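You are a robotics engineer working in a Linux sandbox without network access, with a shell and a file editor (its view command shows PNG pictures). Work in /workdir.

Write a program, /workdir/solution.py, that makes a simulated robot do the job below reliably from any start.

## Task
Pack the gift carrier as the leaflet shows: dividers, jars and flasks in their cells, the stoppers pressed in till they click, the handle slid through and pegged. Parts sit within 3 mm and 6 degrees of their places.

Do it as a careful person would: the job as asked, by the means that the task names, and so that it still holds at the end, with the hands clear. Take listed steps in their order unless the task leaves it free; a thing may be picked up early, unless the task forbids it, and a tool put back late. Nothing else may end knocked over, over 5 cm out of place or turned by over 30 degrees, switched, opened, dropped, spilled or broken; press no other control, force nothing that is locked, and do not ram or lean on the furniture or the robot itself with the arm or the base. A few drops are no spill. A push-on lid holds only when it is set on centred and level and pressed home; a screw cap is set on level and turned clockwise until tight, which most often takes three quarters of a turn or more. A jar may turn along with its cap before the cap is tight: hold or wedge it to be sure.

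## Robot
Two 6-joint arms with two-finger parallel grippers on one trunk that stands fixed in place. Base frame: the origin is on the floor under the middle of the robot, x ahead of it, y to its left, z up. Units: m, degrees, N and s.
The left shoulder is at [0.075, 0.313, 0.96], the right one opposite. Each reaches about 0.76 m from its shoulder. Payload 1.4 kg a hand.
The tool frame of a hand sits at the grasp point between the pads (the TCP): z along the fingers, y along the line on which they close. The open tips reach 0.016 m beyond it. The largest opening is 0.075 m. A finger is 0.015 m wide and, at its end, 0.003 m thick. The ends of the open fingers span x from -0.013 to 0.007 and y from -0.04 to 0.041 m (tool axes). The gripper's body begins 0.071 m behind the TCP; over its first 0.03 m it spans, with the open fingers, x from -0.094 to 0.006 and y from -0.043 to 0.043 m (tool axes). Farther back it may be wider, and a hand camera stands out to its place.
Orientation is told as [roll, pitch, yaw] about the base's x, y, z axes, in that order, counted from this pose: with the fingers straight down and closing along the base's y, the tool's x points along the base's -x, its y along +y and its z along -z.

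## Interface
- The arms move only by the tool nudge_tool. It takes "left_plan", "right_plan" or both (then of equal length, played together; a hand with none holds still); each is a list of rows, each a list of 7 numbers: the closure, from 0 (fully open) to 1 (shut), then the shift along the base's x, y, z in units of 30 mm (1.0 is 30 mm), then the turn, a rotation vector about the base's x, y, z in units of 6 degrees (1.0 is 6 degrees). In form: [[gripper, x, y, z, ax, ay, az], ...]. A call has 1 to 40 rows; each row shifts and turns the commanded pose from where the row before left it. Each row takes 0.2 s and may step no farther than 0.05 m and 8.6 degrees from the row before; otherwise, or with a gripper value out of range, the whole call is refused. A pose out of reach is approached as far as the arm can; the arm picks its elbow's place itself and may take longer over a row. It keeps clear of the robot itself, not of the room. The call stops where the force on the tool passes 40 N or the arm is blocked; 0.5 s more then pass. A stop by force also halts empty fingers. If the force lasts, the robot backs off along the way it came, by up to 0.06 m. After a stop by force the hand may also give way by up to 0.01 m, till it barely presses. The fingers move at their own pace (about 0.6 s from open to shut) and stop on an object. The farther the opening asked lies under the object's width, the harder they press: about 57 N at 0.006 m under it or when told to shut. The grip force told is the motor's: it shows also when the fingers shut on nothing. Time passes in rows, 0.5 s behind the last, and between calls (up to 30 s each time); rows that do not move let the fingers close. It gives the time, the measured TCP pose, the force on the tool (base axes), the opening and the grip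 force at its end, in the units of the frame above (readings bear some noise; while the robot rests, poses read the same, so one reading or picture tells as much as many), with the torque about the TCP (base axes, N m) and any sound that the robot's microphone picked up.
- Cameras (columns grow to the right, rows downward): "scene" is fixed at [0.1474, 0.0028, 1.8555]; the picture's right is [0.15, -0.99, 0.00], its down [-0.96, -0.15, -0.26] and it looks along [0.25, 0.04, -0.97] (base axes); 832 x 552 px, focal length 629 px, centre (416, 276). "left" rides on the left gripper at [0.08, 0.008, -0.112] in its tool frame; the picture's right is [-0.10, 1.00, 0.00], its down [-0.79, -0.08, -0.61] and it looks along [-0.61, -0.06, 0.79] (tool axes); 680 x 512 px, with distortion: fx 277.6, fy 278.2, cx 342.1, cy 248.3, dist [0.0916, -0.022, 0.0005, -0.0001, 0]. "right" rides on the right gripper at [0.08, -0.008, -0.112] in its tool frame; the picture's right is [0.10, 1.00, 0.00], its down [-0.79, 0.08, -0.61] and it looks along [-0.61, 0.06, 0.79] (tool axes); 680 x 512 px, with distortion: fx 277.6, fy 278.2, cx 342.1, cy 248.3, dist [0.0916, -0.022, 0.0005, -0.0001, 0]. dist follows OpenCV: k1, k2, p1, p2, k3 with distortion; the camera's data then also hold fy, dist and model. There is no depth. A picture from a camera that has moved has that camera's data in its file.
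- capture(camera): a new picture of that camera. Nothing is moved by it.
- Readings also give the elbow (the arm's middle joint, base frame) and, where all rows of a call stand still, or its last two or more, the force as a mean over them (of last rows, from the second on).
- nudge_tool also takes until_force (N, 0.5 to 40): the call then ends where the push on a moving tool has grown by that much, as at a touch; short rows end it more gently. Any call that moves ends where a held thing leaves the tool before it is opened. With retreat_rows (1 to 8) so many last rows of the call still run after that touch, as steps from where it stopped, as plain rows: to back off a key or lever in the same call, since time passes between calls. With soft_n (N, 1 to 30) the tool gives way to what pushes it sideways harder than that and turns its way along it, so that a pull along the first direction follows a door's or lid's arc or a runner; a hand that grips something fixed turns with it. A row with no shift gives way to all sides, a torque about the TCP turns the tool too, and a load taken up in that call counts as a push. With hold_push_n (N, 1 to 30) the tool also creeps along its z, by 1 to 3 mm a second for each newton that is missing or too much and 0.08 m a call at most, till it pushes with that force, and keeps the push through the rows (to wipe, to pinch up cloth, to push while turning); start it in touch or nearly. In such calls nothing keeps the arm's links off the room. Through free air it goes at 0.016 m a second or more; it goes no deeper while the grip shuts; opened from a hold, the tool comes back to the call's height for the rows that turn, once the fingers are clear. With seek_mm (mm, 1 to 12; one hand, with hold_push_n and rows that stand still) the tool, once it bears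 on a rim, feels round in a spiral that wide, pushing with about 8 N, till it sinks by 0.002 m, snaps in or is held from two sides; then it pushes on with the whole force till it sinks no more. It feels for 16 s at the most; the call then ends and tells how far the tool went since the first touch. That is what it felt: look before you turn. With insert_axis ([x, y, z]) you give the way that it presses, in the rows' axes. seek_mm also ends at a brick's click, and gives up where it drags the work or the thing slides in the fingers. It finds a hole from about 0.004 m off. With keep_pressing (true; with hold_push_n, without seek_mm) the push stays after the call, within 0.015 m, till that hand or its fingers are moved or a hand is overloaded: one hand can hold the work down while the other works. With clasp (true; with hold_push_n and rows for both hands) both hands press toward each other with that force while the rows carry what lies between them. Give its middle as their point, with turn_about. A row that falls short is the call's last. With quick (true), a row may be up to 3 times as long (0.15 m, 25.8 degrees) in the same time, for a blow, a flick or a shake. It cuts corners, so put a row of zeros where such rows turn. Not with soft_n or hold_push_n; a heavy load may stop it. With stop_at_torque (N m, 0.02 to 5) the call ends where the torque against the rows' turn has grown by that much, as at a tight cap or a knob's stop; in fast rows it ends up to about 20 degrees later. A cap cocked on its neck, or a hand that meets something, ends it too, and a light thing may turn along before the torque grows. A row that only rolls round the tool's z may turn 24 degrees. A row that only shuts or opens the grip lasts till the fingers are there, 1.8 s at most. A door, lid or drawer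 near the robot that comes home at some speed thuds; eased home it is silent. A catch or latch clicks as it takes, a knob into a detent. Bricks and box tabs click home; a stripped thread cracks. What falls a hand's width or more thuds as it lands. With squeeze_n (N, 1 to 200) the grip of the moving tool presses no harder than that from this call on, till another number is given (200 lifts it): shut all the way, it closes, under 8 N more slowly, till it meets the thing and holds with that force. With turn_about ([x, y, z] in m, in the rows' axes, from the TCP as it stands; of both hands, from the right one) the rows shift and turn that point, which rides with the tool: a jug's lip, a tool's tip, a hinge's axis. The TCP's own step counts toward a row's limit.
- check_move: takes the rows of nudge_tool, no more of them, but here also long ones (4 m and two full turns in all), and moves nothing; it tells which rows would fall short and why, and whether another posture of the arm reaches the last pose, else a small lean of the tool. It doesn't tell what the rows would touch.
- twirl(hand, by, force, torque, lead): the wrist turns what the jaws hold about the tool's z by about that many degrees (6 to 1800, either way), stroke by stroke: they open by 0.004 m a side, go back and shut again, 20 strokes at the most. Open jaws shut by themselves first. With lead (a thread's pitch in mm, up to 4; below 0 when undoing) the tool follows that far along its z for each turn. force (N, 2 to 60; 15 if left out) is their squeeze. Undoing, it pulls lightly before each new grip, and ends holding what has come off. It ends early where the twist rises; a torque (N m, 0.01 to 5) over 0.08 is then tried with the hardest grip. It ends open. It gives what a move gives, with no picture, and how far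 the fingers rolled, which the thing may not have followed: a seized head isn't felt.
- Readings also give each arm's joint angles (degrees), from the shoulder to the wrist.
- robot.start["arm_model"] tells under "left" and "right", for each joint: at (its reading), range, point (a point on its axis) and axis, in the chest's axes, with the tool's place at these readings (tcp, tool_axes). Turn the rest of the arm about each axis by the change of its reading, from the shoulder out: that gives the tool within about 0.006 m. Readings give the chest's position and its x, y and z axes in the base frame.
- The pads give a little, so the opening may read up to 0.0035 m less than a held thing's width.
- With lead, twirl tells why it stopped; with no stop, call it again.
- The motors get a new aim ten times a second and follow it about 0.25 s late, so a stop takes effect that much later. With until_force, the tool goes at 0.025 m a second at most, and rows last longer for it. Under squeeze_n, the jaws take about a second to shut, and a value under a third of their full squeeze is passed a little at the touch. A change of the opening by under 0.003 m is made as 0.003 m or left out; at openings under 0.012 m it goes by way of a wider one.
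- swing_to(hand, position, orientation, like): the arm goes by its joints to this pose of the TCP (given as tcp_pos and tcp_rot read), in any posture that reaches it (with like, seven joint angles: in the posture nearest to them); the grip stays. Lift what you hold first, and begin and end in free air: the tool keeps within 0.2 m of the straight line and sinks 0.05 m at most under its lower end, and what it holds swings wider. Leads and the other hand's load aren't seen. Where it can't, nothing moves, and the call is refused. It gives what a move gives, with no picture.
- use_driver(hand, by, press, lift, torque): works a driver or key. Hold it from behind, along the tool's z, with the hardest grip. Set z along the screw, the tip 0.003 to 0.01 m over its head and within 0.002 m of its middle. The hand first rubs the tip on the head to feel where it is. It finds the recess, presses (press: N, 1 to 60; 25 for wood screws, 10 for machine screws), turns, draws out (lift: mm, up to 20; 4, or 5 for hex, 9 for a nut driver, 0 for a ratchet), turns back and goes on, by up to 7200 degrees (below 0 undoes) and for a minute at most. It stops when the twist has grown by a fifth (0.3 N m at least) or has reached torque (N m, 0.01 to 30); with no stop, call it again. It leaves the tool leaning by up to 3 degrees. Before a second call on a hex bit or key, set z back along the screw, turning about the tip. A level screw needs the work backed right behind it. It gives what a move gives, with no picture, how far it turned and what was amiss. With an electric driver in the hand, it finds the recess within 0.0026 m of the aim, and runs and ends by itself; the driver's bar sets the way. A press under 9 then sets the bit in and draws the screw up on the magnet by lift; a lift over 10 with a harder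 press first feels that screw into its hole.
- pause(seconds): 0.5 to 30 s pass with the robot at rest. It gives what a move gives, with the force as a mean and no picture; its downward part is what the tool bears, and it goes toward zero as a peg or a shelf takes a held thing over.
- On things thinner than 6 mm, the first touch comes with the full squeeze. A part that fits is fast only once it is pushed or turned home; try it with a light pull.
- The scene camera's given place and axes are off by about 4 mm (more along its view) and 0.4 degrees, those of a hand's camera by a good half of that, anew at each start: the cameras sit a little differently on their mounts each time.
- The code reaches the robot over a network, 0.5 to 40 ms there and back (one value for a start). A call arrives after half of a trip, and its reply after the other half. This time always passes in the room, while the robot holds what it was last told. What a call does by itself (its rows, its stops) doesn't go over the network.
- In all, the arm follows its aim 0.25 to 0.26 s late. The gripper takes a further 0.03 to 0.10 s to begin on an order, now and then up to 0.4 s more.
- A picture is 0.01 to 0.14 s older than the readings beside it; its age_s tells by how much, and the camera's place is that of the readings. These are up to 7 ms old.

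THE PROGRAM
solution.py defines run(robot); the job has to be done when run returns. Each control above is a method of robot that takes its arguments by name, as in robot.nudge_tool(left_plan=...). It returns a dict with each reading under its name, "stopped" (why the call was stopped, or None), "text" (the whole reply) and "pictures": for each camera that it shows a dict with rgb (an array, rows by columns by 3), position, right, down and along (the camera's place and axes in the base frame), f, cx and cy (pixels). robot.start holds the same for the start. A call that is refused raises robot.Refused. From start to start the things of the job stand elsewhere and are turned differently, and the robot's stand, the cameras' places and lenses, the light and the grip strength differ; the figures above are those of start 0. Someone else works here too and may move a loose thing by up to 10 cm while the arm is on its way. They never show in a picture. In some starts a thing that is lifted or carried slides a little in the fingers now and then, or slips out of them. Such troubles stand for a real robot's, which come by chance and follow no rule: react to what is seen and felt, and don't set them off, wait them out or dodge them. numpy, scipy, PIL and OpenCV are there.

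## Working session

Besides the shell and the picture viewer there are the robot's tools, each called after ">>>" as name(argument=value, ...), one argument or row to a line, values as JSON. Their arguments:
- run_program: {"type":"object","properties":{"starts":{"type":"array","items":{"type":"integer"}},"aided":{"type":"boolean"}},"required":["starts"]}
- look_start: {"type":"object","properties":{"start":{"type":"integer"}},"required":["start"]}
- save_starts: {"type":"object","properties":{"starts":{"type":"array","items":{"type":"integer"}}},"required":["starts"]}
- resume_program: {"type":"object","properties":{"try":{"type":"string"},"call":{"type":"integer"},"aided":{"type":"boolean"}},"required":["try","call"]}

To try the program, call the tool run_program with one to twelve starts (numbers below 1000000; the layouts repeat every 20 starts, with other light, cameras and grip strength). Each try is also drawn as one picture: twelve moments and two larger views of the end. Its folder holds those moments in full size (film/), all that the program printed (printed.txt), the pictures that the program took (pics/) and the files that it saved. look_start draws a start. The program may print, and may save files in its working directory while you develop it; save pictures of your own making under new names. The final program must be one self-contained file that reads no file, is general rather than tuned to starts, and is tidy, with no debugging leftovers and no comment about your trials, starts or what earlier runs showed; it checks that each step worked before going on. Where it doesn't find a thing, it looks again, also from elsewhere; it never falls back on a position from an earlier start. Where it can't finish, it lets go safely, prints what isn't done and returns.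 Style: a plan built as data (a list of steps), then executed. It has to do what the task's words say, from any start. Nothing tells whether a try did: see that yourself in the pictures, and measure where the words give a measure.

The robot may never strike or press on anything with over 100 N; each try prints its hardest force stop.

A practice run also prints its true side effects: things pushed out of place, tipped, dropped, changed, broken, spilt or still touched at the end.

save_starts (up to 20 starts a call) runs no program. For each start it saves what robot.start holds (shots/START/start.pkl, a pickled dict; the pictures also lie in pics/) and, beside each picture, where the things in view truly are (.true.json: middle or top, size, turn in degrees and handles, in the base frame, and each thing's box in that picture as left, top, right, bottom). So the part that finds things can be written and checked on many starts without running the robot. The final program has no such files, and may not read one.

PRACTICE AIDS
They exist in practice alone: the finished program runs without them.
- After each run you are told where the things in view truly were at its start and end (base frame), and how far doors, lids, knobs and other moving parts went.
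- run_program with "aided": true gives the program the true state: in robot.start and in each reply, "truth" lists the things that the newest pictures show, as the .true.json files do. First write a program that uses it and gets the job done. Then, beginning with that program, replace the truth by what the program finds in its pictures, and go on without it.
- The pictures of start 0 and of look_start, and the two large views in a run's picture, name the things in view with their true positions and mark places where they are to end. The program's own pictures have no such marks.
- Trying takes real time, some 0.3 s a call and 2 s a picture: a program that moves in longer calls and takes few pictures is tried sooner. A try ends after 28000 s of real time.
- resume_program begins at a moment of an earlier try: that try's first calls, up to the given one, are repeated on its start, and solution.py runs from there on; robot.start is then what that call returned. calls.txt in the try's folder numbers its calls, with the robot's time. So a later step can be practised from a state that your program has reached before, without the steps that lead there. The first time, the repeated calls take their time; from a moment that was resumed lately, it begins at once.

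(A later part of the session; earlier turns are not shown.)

```bash
cd /workdir && ls -la . src data | head -120 && wc -l src/*.py && cat build.sh
```

```text
.:
total 195700
drwxr-xr-x 10 agent agent      4096 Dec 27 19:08 .
drwxr-xr-x 22 root  root       4096 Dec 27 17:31 ..
drwxr-xr-x  2 agent agent      4096 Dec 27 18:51 __pycache__
-rw-r--r--  1 agent agent      1646 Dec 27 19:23 a.txt
-rw-r--r--  1 agent agent      1891 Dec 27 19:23 b.txt
-rwxr-xr-x  1 agent agent        53 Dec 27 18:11 build.sh
-rw-r--r--  1 agent agent 100069065 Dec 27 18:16 cal16.pkl
-rw-r--r--  1 agent agent 100069099 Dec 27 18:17 cal16b.pkl
drwxr-xr-x  2 agent agent      4096 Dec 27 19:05 data
-rw-r--r--  1 agent agent      7463 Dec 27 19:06 dev.py
-rw-r--r--  1 agent agent      1523 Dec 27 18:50 fake.py
-rw-r--r--  1 agent agent      3079 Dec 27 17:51 fitkin.py
-rw-r--r--  1 agent agent      3323 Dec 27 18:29 inst16.pkl
-rw-r--r--  1 agent agent      3530 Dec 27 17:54 k2.py
-rw-r--r--  1 agent agent       858 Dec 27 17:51 kin.py
-rw-r--r--  1 agent agent      3367 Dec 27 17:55 lib.py
-rw-r--r--  1 agent agent       621 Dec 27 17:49 mont.py
drwxr-xr-x  2 agent agent      4096 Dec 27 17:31 pics
-rw-r--r--  1 agent agent       546 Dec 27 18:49 rec.py
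drwxr-xr-x 28 agent agent      4096 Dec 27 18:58 runs
-rw-r--r--  1 agent agent      5279 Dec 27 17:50 sfm.py
drwxr-xr-x 22 agent agent      4096 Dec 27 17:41 shots
-rw-r--r--  1 agent agent     59803 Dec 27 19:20 sol.py
-rw-r--r--  1 agent agent      1407 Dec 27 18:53 solution.py
drwxr-xr-x  2 agent agent      4096 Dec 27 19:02 src
drwxr-xr-x  3 agent agent      4096 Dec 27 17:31 start0
-rw-r--r--  1 agent agent       969 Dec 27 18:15 t1.py
-rw-r--r--  1 agent agent      1275 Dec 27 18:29 t10.py
-rw-r--r--  1 agent agent      4088 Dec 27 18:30 t11.py
-rw-r--r--  1 agent agent      2841 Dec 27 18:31 t12.py
-rw-r--r--  1 agent agent       498 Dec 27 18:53 t13.py
-rw-r--r--  1 agent agent       896 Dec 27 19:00 t14.py
-rw-r--r--  1 agent agent       387 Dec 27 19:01 t15.py
-rw-r--r--  1 agent agent       584 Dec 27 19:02 t16.py
-rw-r--r--  1 agent agent      2222 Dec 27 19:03 t17.py
-rw-r--r--  1 agent agent      2187 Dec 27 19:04 t18.py
-rw-r--r--  1 agent agent      2036 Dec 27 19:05 t19.py
-rw-r--r--  1 agent agent       371 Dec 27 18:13 t2.py
-rw-r--r--  1 agent agent      1638 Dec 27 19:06 t20.py
-rw-r--r--  1 agent agent      1703 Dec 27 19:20 t21.py
-rw-r--r--  1 agent agent      2105 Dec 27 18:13 t3.py
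-rw-r--r--  1 agent agent      1378 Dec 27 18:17 t4.py
-rw-r--r--  1 agent agent      1408 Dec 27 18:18 t5.py
-rw-r--r--  1 agent agent       809 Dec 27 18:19 t6.py
-rw-r--r--  1 agent agent       529 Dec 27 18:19 t7.py
-rw-r--r--  1 agent agent       437 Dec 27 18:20 t8.py
-rw-r--r--  1 agent agent      1854 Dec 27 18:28 t9.py
drwxr-xr-x  2 agent agent      4096 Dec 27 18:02 v

data:
total 501504
drwxr-xr-x  2 agent agent     4096 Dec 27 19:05 .
drwxr-xr-x 10 agent agent     4096 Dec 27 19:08 ..
-rw-r--r--  1 agent agent 12969123 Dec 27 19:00 cal0.pkl
-rw-r--r--  1 agent agent 12239907 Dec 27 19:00 cal1.pkl
-rw-r--r--  1 agent agent 13183694 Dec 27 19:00 cal10.pkl
-rw-r--r--  1 agent agent 12212303 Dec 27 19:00 cal11.pkl
-rw-r--r--  1 agent agent 12408257 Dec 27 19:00 cal12.pkl
-rw-r--r--  1 agent agent 12883991 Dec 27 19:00 cal13.pkl
-rw-r--r--  1 agent agent 12730950 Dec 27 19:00 cal14.pkl
-rw-r--r--  1 agent agent 12911182 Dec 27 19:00 cal15.pkl
-rw-r--r--  1 agent agent 13736730 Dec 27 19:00 cal16.pkl
-rw-r--r--  1 agent agent 12167391 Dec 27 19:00 cal17.pkl
-rw-r--r--  1 agent agent 13006526 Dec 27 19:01 cal18.pkl
-rw-r--r--  1 agent agent 12894703 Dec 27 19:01 cal19.pkl
-rw-r--r--  1 agent agent 12957486 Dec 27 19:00 cal2.pkl
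-rw-r--r--  1 agent agent 12954984 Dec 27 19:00 cal3.pkl
-rw-r--r--  1 agent agent 12898560 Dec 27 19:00 cal4.pkl
-rw-r--r--  1 agent agent 13570554 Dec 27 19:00 cal5.pkl
-rw-r--r--  1 agent agent 12869766 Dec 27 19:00 cal6.pkl
-rw-r--r--  1 agent agent 13634609 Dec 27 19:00 cal7.pkl
-rw-r--r--  1 agent agent 11489470 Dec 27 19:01 cal8.pkl
-rw-r--r--  1 agent agent 12833983 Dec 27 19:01 cal9.pkl
-rw-r--r--  1 agent agent   206739 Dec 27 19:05 col.pkl
-rw-r--r--  1 agent agent 12975356 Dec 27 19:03 lev0.pkl
-rw-r--r--  1 agent agent 12246150 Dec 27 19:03 lev1.pkl
-rw-r--r--  1 agent agent 13189903 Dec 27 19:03 lev10.pkl
-rw-r--r--  1 agent agent 12218541 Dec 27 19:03 lev11.pkl
-rw-r--r--  1 agent agent 12414495 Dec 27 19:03 lev12.pkl
-rw-r--r--  1 agent agent 12890215 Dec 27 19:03 lev13.pkl
-rw-r--r--  1 agent agent 12737198 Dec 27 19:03 lev14.pkl
-rw-r--r--  1 agent agent 12917419 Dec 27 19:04 lev15.pkl
-rw-r--r--  1 agent agent 13742970 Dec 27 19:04 lev16.pkl
-rw-r--r--  1 agent agent 12173631 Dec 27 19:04 lev17.pkl
-rw-r--r--  1 agent agent 13012766 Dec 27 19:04 lev18.pkl
-rw-r--r--  1 agent agent 12900934 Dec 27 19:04 lev19.pkl
-rw-r--r--  1 agent agent 12963720 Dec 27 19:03 lev2.pkl
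-rw-r--r--  1 agent agent 12961223 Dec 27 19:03 lev3.pkl
-rw-r--r--  1 agent agent 12904794 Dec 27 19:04 lev4.pkl
-rw-r--r--  1 agent agent 13576796 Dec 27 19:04 lev5.pkl
-rw-r--r--  1 agent agent 12875990 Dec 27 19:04 lev6.pkl
-rw-r--r--  1 agent agent 13640847 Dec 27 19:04 lev7.pkl
-rw-r--r--  1 agent agent 11495712 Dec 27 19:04 lev8.pkl
-rw-r--r--  1 agent agent 12840219 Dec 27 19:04 lev9.pkl

src:
total 88
drwxr-xr-x  2 agent agent 4096 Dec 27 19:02 .
drwxr-xr-x 10 agent agent 4096 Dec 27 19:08 ..
-rw-r--r--  1 agent agent 2511 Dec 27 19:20 a_base.py
-rw-r--r--  1 agent agent 5466 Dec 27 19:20 b_chain.py
-rw-r--r--  1 agent agent 2791 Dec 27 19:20 c_view.py
-rw-r--r--  1 agent agent 8333 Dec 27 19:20 d_shape.py
-rw-r--r--  1 agent agent 8916 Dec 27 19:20 e_parts.py
-rw-r--r--  1 agent agent 5272 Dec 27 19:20 f_fit.py
-rw-r--r--  1 agent agent 7860 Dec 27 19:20 g_calib.py
-rw-r--r--  1 agent agent 9329 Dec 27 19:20 h_arm.py
-rw-r--r--  1 agent agent 3064 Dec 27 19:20 i_rig.py
-rw-r--r--  1 agent agent 6261 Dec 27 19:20 j_find.py
   95 src/a_base.py
  118 src/b_chain.py
   54 src/c_view.py
  165 src/d_shape.py
  157 src/e_parts.py
   97 src/f_fit.py
  142 src/g_calib.py
  180 src/h_arm.py
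   69 src/i_rig.py
  119 src/j_find.py
 1196 total
#!/bin/bash
cd /workdir; cat src/[a-z]_*.py > sol.py
```

```bash
cd /workdir && cat src/a_base.py src/b_chain.py src/c_view.py
```

```text
"""Packs the gift carrier as its leaflet shows.

The arms read their poses some degrees off, so the program first calibrates them from their own
cameras. It then finds every part by matching its outline in several pictures, and works through
PLAN. Lengths are in metres and angles in radians; poses are 4x4 matrices in the base frame.
"""
import copy
import itertools

import cv2
import numpy as np
from scipy import sparse
from scipy.sparse.csgraph import connected_components, dijkstra
from scipy.spatial.transform import Rotation

MM = 0.001
DEG = np.pi / 180
EX, EY, EZ = np.eye(3)
DOWN = np.diag([-1.0, 1.0, -1.0])
SIDES = {"left": 1, "right": -1}
TABLE = 0.760
BOARD = 0.770


class Trouble(Exception):
    """An action did not work out; the step that it belongs to may be tried again."""


# ---------------------------------------------------------------- geometry

def dot(a, b):
    return np.einsum("...i,...i", a, b)


def norm(v):
    return np.sqrt(dot(v, v))


def unit(v):
    v = np.asarray(v, float)
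    return v / (norm(v)[..., None] + 1e-12)


def wrap(angle):
    return (angle + np.pi) % (2 * np.pi) - np.pi


def turn(vector):
    return Rotation.from_rotvec(np.reshape(vector, (-1, 3))).as_matrix().reshape(*np.shape(vector), 3)


def pose(R=np.eye(3), p=(0, 0, 0)):
    R, p = np.asarray(R, float), np.asarray(p, float)
    T = np.zeros(np.broadcast_shapes(R.shape[:-2], p.shape[:-1]) + (4, 4))
    T[..., :3, :3], T[..., :3, 3], T[..., 3, 3] = R, p, 1
    return T


def inverse(T):
    R = np.swapaxes(T[..., :3, :3], -1, -2)
    return pose(R, -(R @ T[..., :3, 3:])[..., 0])


def carry(T, points):
    """The points of a body that has pose T, or each of a stack of poses."""
    return points @ np.swapaxes(T[..., :3, :3], -1, -2) + T[..., None, :3, 3]


def moved(T, shift):
    return pose(T[..., :3, :3], T[..., :3, 3] + shift)


def step_to(A, B):
    """The shift and the turn, in base axes, that lead from pose A to pose B."""
    shift, spin = B[..., :3, 3] - A[..., :3, 3], B[..., :3, :3] @ np.swapaxes(A[..., :3, :3], -1, -2)
    return np.concatenate([shift, Rotation.from_matrix(spin.reshape(-1, 3, 3)).as_rotvec().reshape(shift.shape)], -1)


def stepped(T, step):
    return pose(turn(step[..., 3:]) @ T[..., :3, :3], T[..., :3, 3] + step[..., :3])


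def angle_between(a, b):
    return np.arccos(np.clip(dot(unit(a), unit(b)), -1, 1))


def heading(v):
    return np.arctan2(v[..., 1], v[..., 0])


def squared_up(R):
    U, _, V = np.linalg.svd(R)
    return U @ V


# ---------------------------------------------------------------- kinematics

class Chain:
    """Kinematics of one arm, with the errors of its readings.

    Its six angles are the yaw, three pitches, the wrist's swing and the tool's roll. `errors` holds
    the joints' offsets, their sag under the arm's weight, the camera's seat and the arm's stand, six
    numbers each.
    """

    def __init__(self, start, side):
        model = start["arm_model"][side]
        chest = np.array(start["chest axes"]).T
        real = [0, 1, 3, 4, 5, 6]
        points = np.array(model["point"])[real] @ chest.T + start["chest position"]
        axes = unit(np.array(model["axis"])[real] @ chest.T)
        tool = pose(squared_up(chest @ np.array(model["tool_axes"]).T), chest @ model["tcp"] + start["chest position"])
        wrist = points[4] + axes[4] * ((points[5] - points[4]) @ axes[4])
        self.base = np.array([points[0, 0], points[0, 1], points[1, 2]])
        self.links = norm(np.diff([self.base, *points[1:4], wrist], axis=0))
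        self.wrist = carry(inverse(tool), wrist[None])[0]
        here = self.angles(tool)
        sign = np.sign(np.sum(self.frames(here)[2] * axes, axis=1))
        travel = (np.array(model["range"]) - np.array(model["at"])[:, None])[real] * DEG
        ends = here[:, None] + sign[:, None] * travel
        self.low, self.high = ends.min(axis=1), ends.max(axis=1)
        self.low[2] = 8 * DEG
        look = Rotation.from_euler("xyz", [-37.73, 0, 90 + 5.6 * SIDES[side]], degrees=True)
        self.given_mount = pose(look.as_matrix(), [0.0797, 0.0078 * SIDES[side], -0.112])
        self.errors = np.zeros(24)

    def angles(self, T):
        """Joint angles for a tool pose, or for a stack of them; NaN where the arm is too short."""
        R = T[..., :3, :3]
        w = T[..., :3, 3] + R @ self.wrist - self.base
        yaw = heading(w)
        out = np.stack([np.cos(yaw), np.sin(yaw), 0 * yaw], -1)
        z = R[..., 2]
        dip = np.arctan2(-z[..., 2], dot(z, out))
        swing = np.arcsin(np.clip(dot(z, np.cross(EZ, out)), -1, 1))
        across = np.sin(dip)[..., None] * out + np.cos(dip)[..., None] * EZ
        roll = np.arctan2(dot(across, R[..., 1]), -dot(across, R[..., 0]))
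        l0, l1, l2, l3 = self.links
        r = norm(w[..., :2]) - l0 - l3 * np.cos(dip)
        h = -w[..., 2] - l3 * np.sin(dip)
        with np.errstate(invalid="ignore"):
            elbow = np.arccos((r * r + h * h - l1 * l1 - l2 * l2) / (2 * l1 * l2))
        shoulder = np.arctan2(h, r) - np.arctan2(l2 * np.sin(elbow), l1 + l2 * np.cos(elbow))
        return np.stack([yaw, shoulder, elbow, wrap(dip - shoulder - elbow), swing, roll], -1)

    def frames(self, q):
        """The tool's pose, and a point and the axis of each joint."""
        cos, sin = np.cos(q)[..., None], np.sin(q)[..., None]
        out = cos[..., 0, :] * EX + sin[..., 0, :] * EY
        side = np.cross(EZ, out)
        points, dip = [self.base + 0 * out], 0 * q[..., :1]
        for k, length in enumerate(self.links):
            dip = dip + (q[..., k:k + 1] if k else 0)
            ahead = np.cos(dip) * out - np.sin(dip) * EZ
            points.append(points[-1] + length * ahead)
        across = np.sin(dip) * out + np.cos(dip) * EZ
        z = cos[..., 4, :] * ahead + sin[..., 4, :] * side
        y = cos[..., 4, :] * side - sin[..., 4, :] * ahead
        R = np.stack([sin[..., 5, :] * y - cos[..., 5, :] * across, sin[..., 5, :] * across + cos[..., 5, :] * y, z], -1)
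        axes = np.stack([EZ + 0 * out, side, side, side, across, z], -2)
        return pose(R, points[-1] - R @ self.wrist), np.stack(points + points[-1:], -2), axes

    def tool(self, q):
        return self.frames(q)[0]

    def weight(self, q):
        """The torque of the arm's own weight on each joint."""
        tool, points, axes = self.frames(q)
        p = np.moveaxis(points, -2, 0)
        middles = [(p[1] + p[2]) / 2, (p[2] + p[3]) / 2, p[3], p[4], p[4] + 0.06 * tool[..., :3, 2]]
        torque = np.zeros(q.shape)
        for link, (middle, mass) in enumerate(zip(middles, (1.5, 1.0, 0.5, 0.4, 0.7))):
            about = dot(np.cross(middle[..., None, :] - points, -9.81 * mass * EZ), axes)
            torque[..., :link + 2] += about[..., :link + 2]
        return torque

    def slip(self, q):
        """How far the joints truly lie from their readings."""
        return self.errors[:6] + self.errors[6:12] * self.weight(q)

    def true_angles(self, read):
        q = self.angles(read)
        return q + self.slip(q)

    def as_read(self, q):
        """The tool pose that is read when the joints truly stand at q."""
        return self.tool(q - self.slip(q - self.errors[:6]))

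    def slack(self, q):
        """How far the joints are from their ends; negative out of reach."""
        q = q - self.errors[:6]
        return np.nan_to_num(np.minimum(q - self.low, self.high - q).min(axis=-1), nan=-1)

    @property
    def mount(self):
        return stepped(self.given_mount, self.errors[12:18])

    @property
    def stand(self):
        return stepped(np.eye(4), self.errors[18:])

    def solve(self, T):
        """True joint angles for a true tool pose."""
        return self.angles(inverse(self.stand) @ T)

    def place(self, q):
        """The true tool pose at true joint angles."""
        return self.stand @ self.tool(q)

    def camera(self, read):
        return self.place(self.true_angles(read)) @ self.mount


# ---------------------------------------------------------------- pictures

class View:
    """A picture, with the best known pose of its camera and the pose and opening that were read of each hand."""

    def __init__(self, name, picture, hands=None):
        self.name, self.hands = name, hands
        self.rgb = np.ascontiguousarray(picture["rgb"])
        self.focal = np.array([picture["f"], picture.get("fy", picture["f"])])
        self.centre = np.array([picture["cx"], picture["cy"]])
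        self.dist = np.array(picture.get("dist", np.zeros(5)), float)
        axes = squared_up(np.stack([picture["right"], picture["down"], picture["along"]], 1))
        self.T = pose(axes, picture["position"])
        self.size = np.array(self.rgb.shape[1::-1])
        self.cache = {}
        self.cover([])

    def project(self, points):
        """Pixels of points in the base frame; far outside for what the camera cannot see."""
        x, y, depth = (points @ axis - self.T[:3, 3] @ axis for axis in self.T[:3, :3].T)
        x, y = x / np.maximum(depth, 1e-6), y / np.maximum(depth, 1e-6)
        r2 = np.minimum(x * x + y * y, 3.0)
        k1, k2, p1, p2, k3 = self.dist
        gain = 1 + r2 * (k1 + r2 * (k2 + r2 * k3))
        u = x * gain + 2 * p1 * x * y + p2 * (r2 + 2 * x * x)
        v = y * gain + 2 * p2 * x * y + p1 * (r2 + 2 * y * y)
        return np.stack([u * self.focal[0] + self.centre[0], v * self.focal[1] + self.centre[1]], -1).clip(-2e4, 2e4)

    def cover(self, pieces):
        """Marks what convex pieces of the robot, given as sets of points, take up in the picture."""
        self.pieces, covered = pieces, np.zeros(self.rgb.shape[:2], np.uint8)
        covered[[0, -1]] = covered[:, [0, -1]] = 1
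        for points in pieces:
            points = points[(points - self.T[:3, 3]) @ self.T[:3, 2] > 0.01]
            if len(points):
                cv2.fillConvexPoly(covered, cv2.convexHull(np.round(self.project(points)).astype(np.int32)), 1)
        self.free = 1 - cv2.dilate(covered, np.ones((7, 7)))

    def normalised(self, pixels):
        K = np.array([[self.focal[0], 0, self.centre[0]], [0, self.focal[1], self.centre[1]], [0, 0, 1]])
        return cv2.undistortPointsIter(np.float64(pixels)[:, None], K, self.dist, None, None, (3, 30, 1e-8))[:, 0]

    def rays(self, normalised):
        return unit(np.c_[normalised, np.ones(len(normalised))] @ self.T[:3, :3].T)


def sample(image, pixels):
    """Values of an image at an array of pixels; 0 outside."""
    flat = pixels.reshape(-1, 2).astype(np.float32)
    padded = np.resize(flat, (len(flat) // 1024 + 1, 1024, 2))
    values = cv2.remap(image, padded, None, cv2.INTER_LINEAR)
    return values.reshape(-1, *image.shape[2:])[:len(flat)].reshape(pixels.shape[:-1] + image.shape[2:])
```

```bash
cd /workdir && cat src/d_shape.py src/e_parts.py
```

```text
# ---------------------------------------------------------------- shapes

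class Solids:
    """Boxes and upright cylinders, each with a pose and half sizes, for questions of room and sight."""

    def __init__(self, poses=(), halves=(), round_=()):
        self.poses = np.reshape(poses, (-1, 4, 4))
        self.halves = np.reshape(halves, (-1, 3))
        self.round = np.array(round_, bool)

    def __add__(self, other):
        return Solids(np.r_[self.poses, other.poses], np.r_[self.halves, other.halves], np.r_[self.round, other.round])

    def at(self, T):
        return Solids(T @ self.poses, self.halves, self.round)

    def gap(self, points, radii=0.0, most=0.03):
        """From each ball to the nearest solid, up to `most`; negative inside."""
        flat = np.ascontiguousarray(points.reshape(-1, 3).T, np.float32)
        radii = np.broadcast_to(np.float32(radii), points.shape[:-1]).ravel()
        least = np.full(len(radii), most, np.float32)
        low, high = flat - (radii + most), flat + (radii + most)
        extents = (np.abs(self.poses[:, :3, :3]) @ self.halves[..., None])[..., 0]
        starts, ends = np.float32(self.poses[:, :3, 3] - extents), np.float32(self.poses[:, :3, 3] + extents)
        within = (starts < high.max(axis=1, initial=-9)) & (ends > low.min(axis=1, initial=9))
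        for k in np.flatnonzero(within.all(axis=1)):
            near = np.flatnonzero((low[2] < ends[k, 2]) & (low[1] < ends[k, 1]) & (high[1] > starts[k, 1])
                                  & (low[0] < ends[k, 0]) & (high[0] > starts[k, 0]))
            T, half = np.float32(self.poses[k]), np.float32(self.halves[k])
            local = T[:3, :3].T @ (flat[:, near] - T[:3, 3:])
            if self.round[k]:
                out = np.array([np.hypot(local[0], local[1]) - half[0], np.abs(local[2]) - half[2]])
            else:
                out = np.abs(local) - half[:, None]
            gap = np.sqrt(np.sum(np.maximum(out, 0) ** 2, axis=0)) + np.minimum(out.max(axis=0), 0)
            least[near] = np.minimum(least[near], gap - radii[near])
        return least.reshape(points.shape[:-1])

    def skins(self, spacing):
        """Points on the surface of each solid."""
        skins = []
        for T, half, is_round in zip(self.poses, self.halves, self.round):
            x, y, z = (np.linspace(-h, h, int(2 * h / spacing) + 2) for h in half)
            if is_round:
                points = np.array([(*p, h) for p in circle(half[0], int(6.3 * half[0] / spacing) + 8) for h in z])
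            else:
                points = np.array(list(itertools.product(x, y, z)))
                points = points[(np.abs(points) == half).any(axis=1)]
            skins.append(carry(T, points))
        return skins

    def hides(self, points, eye, inset=0.6 * MM):
        """Whether a solid stands between the eye and each point."""
        middle = points.mean(axis=0)
        apart = self.poses[:, :3, 3] - middle
        along = np.clip(apart @ (eye - middle) / dot(eye - middle, eye - middle), 0, 1)
        near = norm(apart - along[:, None] * (eye - middle)) < norm(self.halves) + norm(points - middle).max()
        back, is_round = inverse(self.poses[near]), self.round[near]
        start = np.moveaxis(carry(back, points), -1, 0).copy()
        way = np.moveaxis(carry(back, eye[None]), -1, 0) - start + 1e-12
        half = (self.halves[near] - inset).T[..., None]
        low, high = (-half - start) / way, (half - start) / way
        enter, leave = np.minimum(low, high), np.maximum(low, high)
        (x, y, _), (u, v, _) = start[:, is_round], way[:, is_round]
        a, b = u * u + v * v, u * x + v * y
        root = np.sqrt(np.maximum(b * b - a * (x * x + y * y - half[0, is_round] ** 2), 0))
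        enter[:2, is_round], leave[:2, is_round] = (-b - root) / a, (-b + root) / a
        return (np.maximum(enter.max(axis=0), 0) < np.minimum(leave.min(axis=0), 1)).any(axis=0)


def box(x, y, z):
    """A box from its spans in millimetres."""
    spans = np.sort(np.array([x, y, z], float), axis=1) * MM
    return Solids([pose(p=spans.mean(axis=1))], [np.diff(spans)[:, 0] / 2], [False])


def drum(radius, low, high, x=0):
    return Solids([pose(p=[x * MM, 0, (low + high) / 2 * MM])], np.array([radius, radius, (high - low) / 2]) * MM, [True])


def rod(a, b, radius):
    z = unit(b - a)
    x = unit(np.cross(z, np.eye(3)[np.argmin(np.abs(z))]))
    return Solids([pose(np.c_[x, np.cross(z, x), z], (a + b) / 2)], [radius, radius, norm(b - a) / 2], [True])


def prism(corners, axis, span, hollow=False, sides=True):
    """The edges of a polygon swept along an axis, in millimetres: both ends and the normals of both faces."""
    corners = np.array(corners, float)
    flat = np.insert(corners, axis, 0, axis=1)
    along = np.eye(3)[axis]
    ahead = np.roll(flat, -1, axis=0)
    way = np.sign(np.cross(flat, ahead).sum(axis=0) @ along) * (-1 if hollow else 1)
    out = unit(np.cross(ahead - flat, along)) * way
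    low, high = sorted(span)
    edges = [np.stack([flat + along * at, ahead + along * at, out, along * face + 0 * out], 1) for at, face in ((low, -1), (high, 1))]
    if sides:
        edges.append(np.stack([flat + along * low, flat + along * high, out, np.roll(out, 1, axis=0)], 1))
    return np.concatenate(edges)


def block(x, y, z):
    return prism(oblong(x, y), 2, z)


def hole(radius, x, y, height):
    """The edge of a round hole in a level face."""
    return prism(circle(radius, 12, (x, y)), 2, (height, height), hollow=True, sides=False)[12:]


def oblong(a, b):
    return [(a[0], b[0]), (a[1], b[0]), (a[1], b[1]), (a[0], b[1])]


def mirrored(half):
    """A polygon from its half at positive first coordinates."""
    return list(half) + [(-a, b) for a, b in reversed(half)]


def circle(radius, count, centre=(0, 0)):
    angles = np.arange(count) * 2 * np.pi / count
    return np.c_[np.cos(angles), np.sin(angles)] * radius + centre


class Shape:
    """A rigid thing: its solids, its sharp edges and the flanks of what is round about its z axis.

    `rims` are (radius, height, face) with face 1 for a rim seen from above and -1 from below; `flanks` are
    pairs of (radius, height). All are given in millimetres. Glassware names what is `opaque` in it.
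    """

    def __init__(self, solids, edges=(), rims=(), flanks=(), spacing=3.0, opaque=None):
        self.solids = sum(solids, Solids())
        self.opaque = sum(opaque or solids, Solids())
        rows = []
        for a, b, *normals in np.concatenate(edges) if len(edges) else ():
            count = max(1, round(norm(b - a) / spacing))
            rows += [[(a + (b - a) * (k + 0.5) / count) * MM, unit(b - a), *normals] for k in range(count)]
        for radius, height, face in rims:
            for x, y in circle(1, max(10, round(6.3 * radius / spacing))):
                rows.append([np.array([x * radius, y * radius, height]) * MM, (-y, x, 0), (x, y, 0), EZ * face])
        self.marks = np.array(rows, float).reshape(-1, 4, 3)
        rows = []
        for a, b in np.array(flanks, float).reshape(-1, 2, 2):
            count = max(1, round(norm(b - a) / spacing))
            rows += [[*(a + (b - a) * (k + 0.5) / count) * MM, *unit(b - a)] for k in range(count)]
        self.flanks = np.array(rows).reshape(-1, 4)

    def outline(self, eye):
        """Points and tangents of the edges, and which face an eye, or each of a stack of eyes, in the own frame."""
        eye = eye[..., None, :]
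        sight = eye - self.marks[:, 0]
        facing = np.maximum(dot(sight, self.marks[:, 2]), dot(sight, self.marks[:, 3])) > 0
        points, tangents, seen = [self.marks[:, 0] + 0 * eye], [self.marks[:, 1] + 0 * eye], [facing]
        radius, height, outward, upward = self.flanks.T
        cosine = (radius + outward / upward * (eye[..., 2] - height)) / (norm(eye[..., :2]) + 1e-9)
        for way in (-1, 1):
            angle = heading(eye) + way * np.arccos(np.clip(cosine, -1, 1))
            radial = np.stack([np.cos(angle), np.sin(angle), 0 * angle], -1)
            points.append(radial * radius[:, None] + height[:, None] * EZ)
            tangents.append(radial * outward[:, None] + upward[:, None] * EZ)
            seen.append(np.abs(cosine) < 0.95)
        return np.concatenate(points, -2), np.concatenate(tangents, -2), np.concatenate(seen, -1)


# ---------------------------------------------------------------- the things of the job
# Each has its origin in the middle of its underside as it stands in the carrier, and x along its length.

def carrier_shape():
    solids = [box((-104, 104), (-71.5, 71.5), (0, 5))]
    edges = [prism(oblong((-96.3, 96.3), (-63.7, 63.7)), 2, (5, 5), hollow=True, sides=False)[4:]]
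    for s in (1, -1):
        end, side = (s * 104.2, s * 96.3), (s * 71.5, s * 63.7)
        solids += [box((-104, 104), side, (0, 49.2)), box(end, (-71.5, 71.5), (0, 49.2)), box(end, (-20, 20), (0, 140.3)),
                   box(end, (-20, 20), (159.7, 172)), box(end, (7.8, 20), (140, 160)), box(end, (-20, -7.8), (140, 160))]
        edges += [prism(oblong((-104.2, 104.2), (0, 49.2)), 1, side),
                  prism(mirrored([(63.7, 0), (63.7, 49.2), (20, 49.2), (20, 172.1)]), 0, end),
                  prism(oblong((-7.8, 7.8), (140.3, 159.7)), 0, end, hollow=True)]
    return Shape(solids, edges, spacing=5)


def divider_shape(half_outline):
    length = max(x for x, _ in half_outline)
    return Shape([box((-length, length), (-1.5, 1.5), (0, 56))], [prism(mirrored(half_outline), 1, (-1.5, 1.5))], spacing=4)


def handle_shape():
    edges = [block((-128, 128), (-7, 7), (0, 18)), hole(3.6, -116, 0, 18), hole(3.6, 116, 0, 18)]
    for s in (1, -1):
        edges.append(prism(oblong((-4, 4), (3, 15)), 0, (s * 134, s * 134), sides=False)[(4 if s > 0 else 0):][:4])
        edges.append([[(s * 128, y * 7, 9 + z * 9), (s * 134, y * 4, 9 + z * 6), (s, 2 * y, 0), (s, 0, 2 * z)]
                      for y in (1, -1) for z in (1, -1)])
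    return Shape([box((-128, 128), (-7, 7), (0, 18)), box((-134, 134), (-4, 4), (3, 15))], edges, spacing=4)


def board_shape(width, depth, fittings, holes):
    blocks = [((-width / 2, width / 2), (-depth / 2, depth / 2), (-10, -0.5))] + fittings
    return Shape([box(*b) for b in blocks], [block(*b) for b in blocks] + [hole(*h) for h in holes], spacing=8)


CARRIER = carrier_shape()
LONG_DIVIDER = divider_shape([(90.5, 0), (95.5, 5), (95.5, 56), (36.5, 56), (34.4, 51), (34.4, 28),
                              (30.6, 28), (30.6, 51), (28.5, 56)])
SHORT_DIVIDER = divider_shape([(1.9, 28), (1.9, 5), (4, 0), (58, 0), (63, 5), (63, 53.5), (60.5, 56)])
HANDLE = handle_shape()
JAR = Shape([drum(28, 0, 74), drum(23, 74, 96)], rims=[(22.9, 95.7, 1), (22.9, 83, -1), (24, 3, -1)],
            flanks=[((22.9, 83), (22.9, 95)), ((25.5, 5), (25.5, 66)), ((25.5, 69), (20.9, 77)), ((27.9, 8), (27.9, 66))],
            opaque=[drum(24.8, 4, 68), drum(19.5, 68, 83), drum(22.6, 83.3, 95.4)])
FLASK = Shape([drum(28, 0, 58), drum(23, 58, 68), drum(17.5, 68, 78), drum(12.3, 78, 115)],
              rims=[(12.9, 75.6, 1), (12, 115, 1), (24, 2, -1)],
              flanks=[((24.6, 5), (24.6, 52)), ((23.5, 55), (13, 75)), ((27.9, 8), (27.9, 54)), ((26.2, 58), (14.1, 79)),
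                      ((11.8, 84), (12.5, 112)), ((8.1, 101), (8.1, 113))],
              opaque=[drum(24, 3, 53), drum(18, 53, 64), drum(12, 64, 75)])
STOPPER = Shape([drum(12.3, 13, 27), drum(7.3, 0, 13)], rims=[(12.3, 26.2, 1), (12.2, 13.1, -1), (6.7, 0.3, -1)],
                flanks=[((12.3, 13.5), (12.3, 26)), ((7.3, 2), (7.3, 13))], spacing=2,
                opaque=[drum(12.3, 13, 26.3), drum(7, 0, 13)])
PEG = Shape([drum(6.9, 24, 40), drum(3, 0, 24)], rims=[(6.8, 39.6, 1), (6.5, 24.2, -1), (1.8, 0.3, -1)],
            flanks=[((6.9, 25), (6.9, 39)), ((3.05, 5), (3.05, 24)), ((2, 0.5), (3.05, 4.5))], spacing=1.5,
            opaque=[drum(6.9, 24, 40), drum(3, 4, 24)])
GLASS_BOARD = board_shape(270, 270, [((-110, 110), (-115, -85), (0, 13.7))], [(8.1, x, -100, 13.7) for x in (-88, 0, 88)])
CARD_BOARD = board_shape(
    280, 270,
    [((-x, x), (y + s * 2.2, y + s * 7.8), (0, 11.7)) for x, y in ((80, 110), (55, 60), (55, 12)) for s in (1, -1)]
    + [((x - 5, x + 5), (-60, -20), (0, 8)) for x in (-80, 80)] + [((-70, 70), (-115, -85), (0, 26))],
    [(3.6, x, -100, 26) for x in (-35, 35)])


def resting(height=0.0, tilt=0.0, roll=0.0):
    """The pose of a thing at rest, seen from the ground under it; in millimetres and degrees."""
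    return pose(turn(EY * tilt * DEG) @ turn(EX * roll * DEG), EZ * height * MM)


class Kind:
    """A sort of thing. `mark` is the part of it that has the colour `tint`, and `rests` are its poses at rest.

    A tint is a hue in degrees and a lightness in relation to the boards, each followed by its spread.
    """

    def __init__(self, name, shape, tint, rests, mark=None, filled=False):
        self.name, self.shape, self.tint, self.rests, self.filled = name, shape, tint, rests, filled
        self.mark = mark or shape.solids
        self.round = bool(shape.solids.round.all())
        self.skin = np.concatenate(shape.solids.skins(9 * MM))
        self.middle = (self.skin.min(axis=0) + self.skin.max(axis=0)) / 2
        self.radius = norm(self.skin - self.middle).max()
        self.centre = self.mark.poses[0, :3, 3]
        self.core = self.middle + 0.7 * (self.skin - self.middle)


def jar_kind(name, tint):
    return Kind(name, JAR, tint, [resting(), resting(28, 90)], drum(23, 83, 96), filled=True)


GREEN, WOOD, CARD = (140, 25, 0.75, 0.6), (70, 9, 0.9, 0.5), (65.5, 3.5, 0.75, 0.15)
KINDS = {kind.name: kind for kind in [
    Kind("carrier", CARRIER, WOOD, [resting()], box((-104, 104), (-71.5, 71.5), (0, 20))),
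    jar_kind("ajvar jar", (42, 6, 0.8, 0.3)),
    jar_kind("plum butter jar", (-22, 20, 0.7, 0.4)),
    jar_kind("apricot jar", (60.5, 4, 1.05, 0.15)),
    Kind("flask", FLASK, (76, 10, 0.73, 0.1), [resting(), resting(28, 91)], drum(25, 10, 60), filled=True),
    Kind("long divider", LONG_DIVIDER, CARD, [resting(), resting(1.5, roll=90)]),
    Kind("short divider", SHORT_DIVIDER, CARD, [resting(), resting(1.5, roll=90)]),
    Kind("handle", HANDLE, (58, 3.5, 0.75, 0.2), [resting(8), resting(), resting(7, roll=90), resting(15, roll=90)]),
    Kind("stopper", STOPPER, (57, 6, 0.58, 0.22), [resting(), resting(27, 180), resting(6.5, 67), resting(12.3, 90)],
         drum(12.3, 13, 27)),
    Kind("peg", PEG, (45, 6, 0.73, 0.25), [resting(6.9, 90)], drum(6.9, 24, 40))]}


# ---------------------------------------------------------------- the hand

OPEN = 75 * MM
FINGER = np.array([(16, 6, -5, 2.5), (0, 6.7, -20, 4.6), (-13, 7.4, -32, 7), (-35, 8, -53, 15.5),
                   (-47, 8.6, -80, 20.5), (-55, 9, -86, 24), (-72, 10, -86, 24)])


def hand_solids(side):
    """The hand without its fingers: plate, plug, motor, and the camera on its rod."""
    y = 8 * SIDES[side]
    return (box((-94, 10), (-43, 43), (-86, -62)) + box((-94, -72), (-20, 20), (-108, -86)) + drum(29, -200, -86, x=-44)
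            + box((-16, 75), (y - 4, y + 4), (-127, -119)) + box((72, 98), (y - 10, y + 10), (-134, -106)))


def finger_pieces(opening):
    """Both fingers as convex sets of points; FINGER lists height, front, back and thickness."""
    rings = np.array([[(x, y, z) for x in (front, back) for y in (0, thick)] for z, front, back, thick in FINGER]) * MM
    pieces = [np.concatenate(np.linspace(a, b, 3)) for a, b in zip(rings, rings[1:])]
    return [(piece + EY * opening / 2) * [1, s, 1] for piece in pieces for s in (1, -1)]


def finger_balls():
    rows = []
    for z in (14, 10, 5, 0, -6, -13, -21, -30, -40, -50, -60):
        front, back, thick = (np.interp(-z, -FINGER[:, 0], FINGER[:, k]) for k in (1, 2, 3))
        count = int((front - back - thick) / max(0.8 * thick, 6)) + 2
        rows += [(x, thick / 2, z, thick / 2) for x in np.linspace(back + thick / 2, front - thick / 2, count)]
    return np.array(rows)


FINGER_BALLS = finger_balls()


def hand_balls(side, opening):
    """Balls that fill the hand, as middles and radii; the farther from the tips, the more they allow for error."""
    finger = FINGER_BALLS + [0, opening / 2 / MM, 0, 0]
    y = 8 * SIDES[side]
    rows = np.array([*finger, *finger * [1, -1, 1, 1],
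                     *[(x, s, -74, 13) for x in np.linspace(-83, -1, 6) for s in np.linspace(-32, 32, 5)],
                     *[(x, s, z, 4) for x in (-91, 7) for s in (-40, 40) for z in (-66, -82)],
                     *[(-44, 0, z, 30) for z in range(-100, -190, -20)], (-83, -10, -98, 13), (-83, 10, -98, 13),
                     *[(x, y, -123, 5) for x in range(-8, 75, 11)], (85, y, -120, 15)])
    rows[:, 3] += 0.025 * norm(rows[:, :3] - [0, 0, 16])
    return rows[:, :3] * MM, rows[:, 3] * MM


def finger_outline(opening):
    """The edges by which a hand's camera sees its own open fingers."""
    corners = np.array([(6.2, 0, 15.35), (6.2, 2.8, 15.35), (7.4, 6.85, -13.1), (8.5, 21.25, -50.6),
                        (-5.4, 0, 15.35), (-28.6, 0, -15.6)]) + EY * opening / 2 / MM
    edges = [[corners[a] * [1, s, 1], corners[b] * [1, s, 1], EX, EX] for a, b in ((0, 1), (1, 2), (2, 3), (4, 5)) for s in (1, -1)]
    return Shape([], [edges], spacing=1.2)
```

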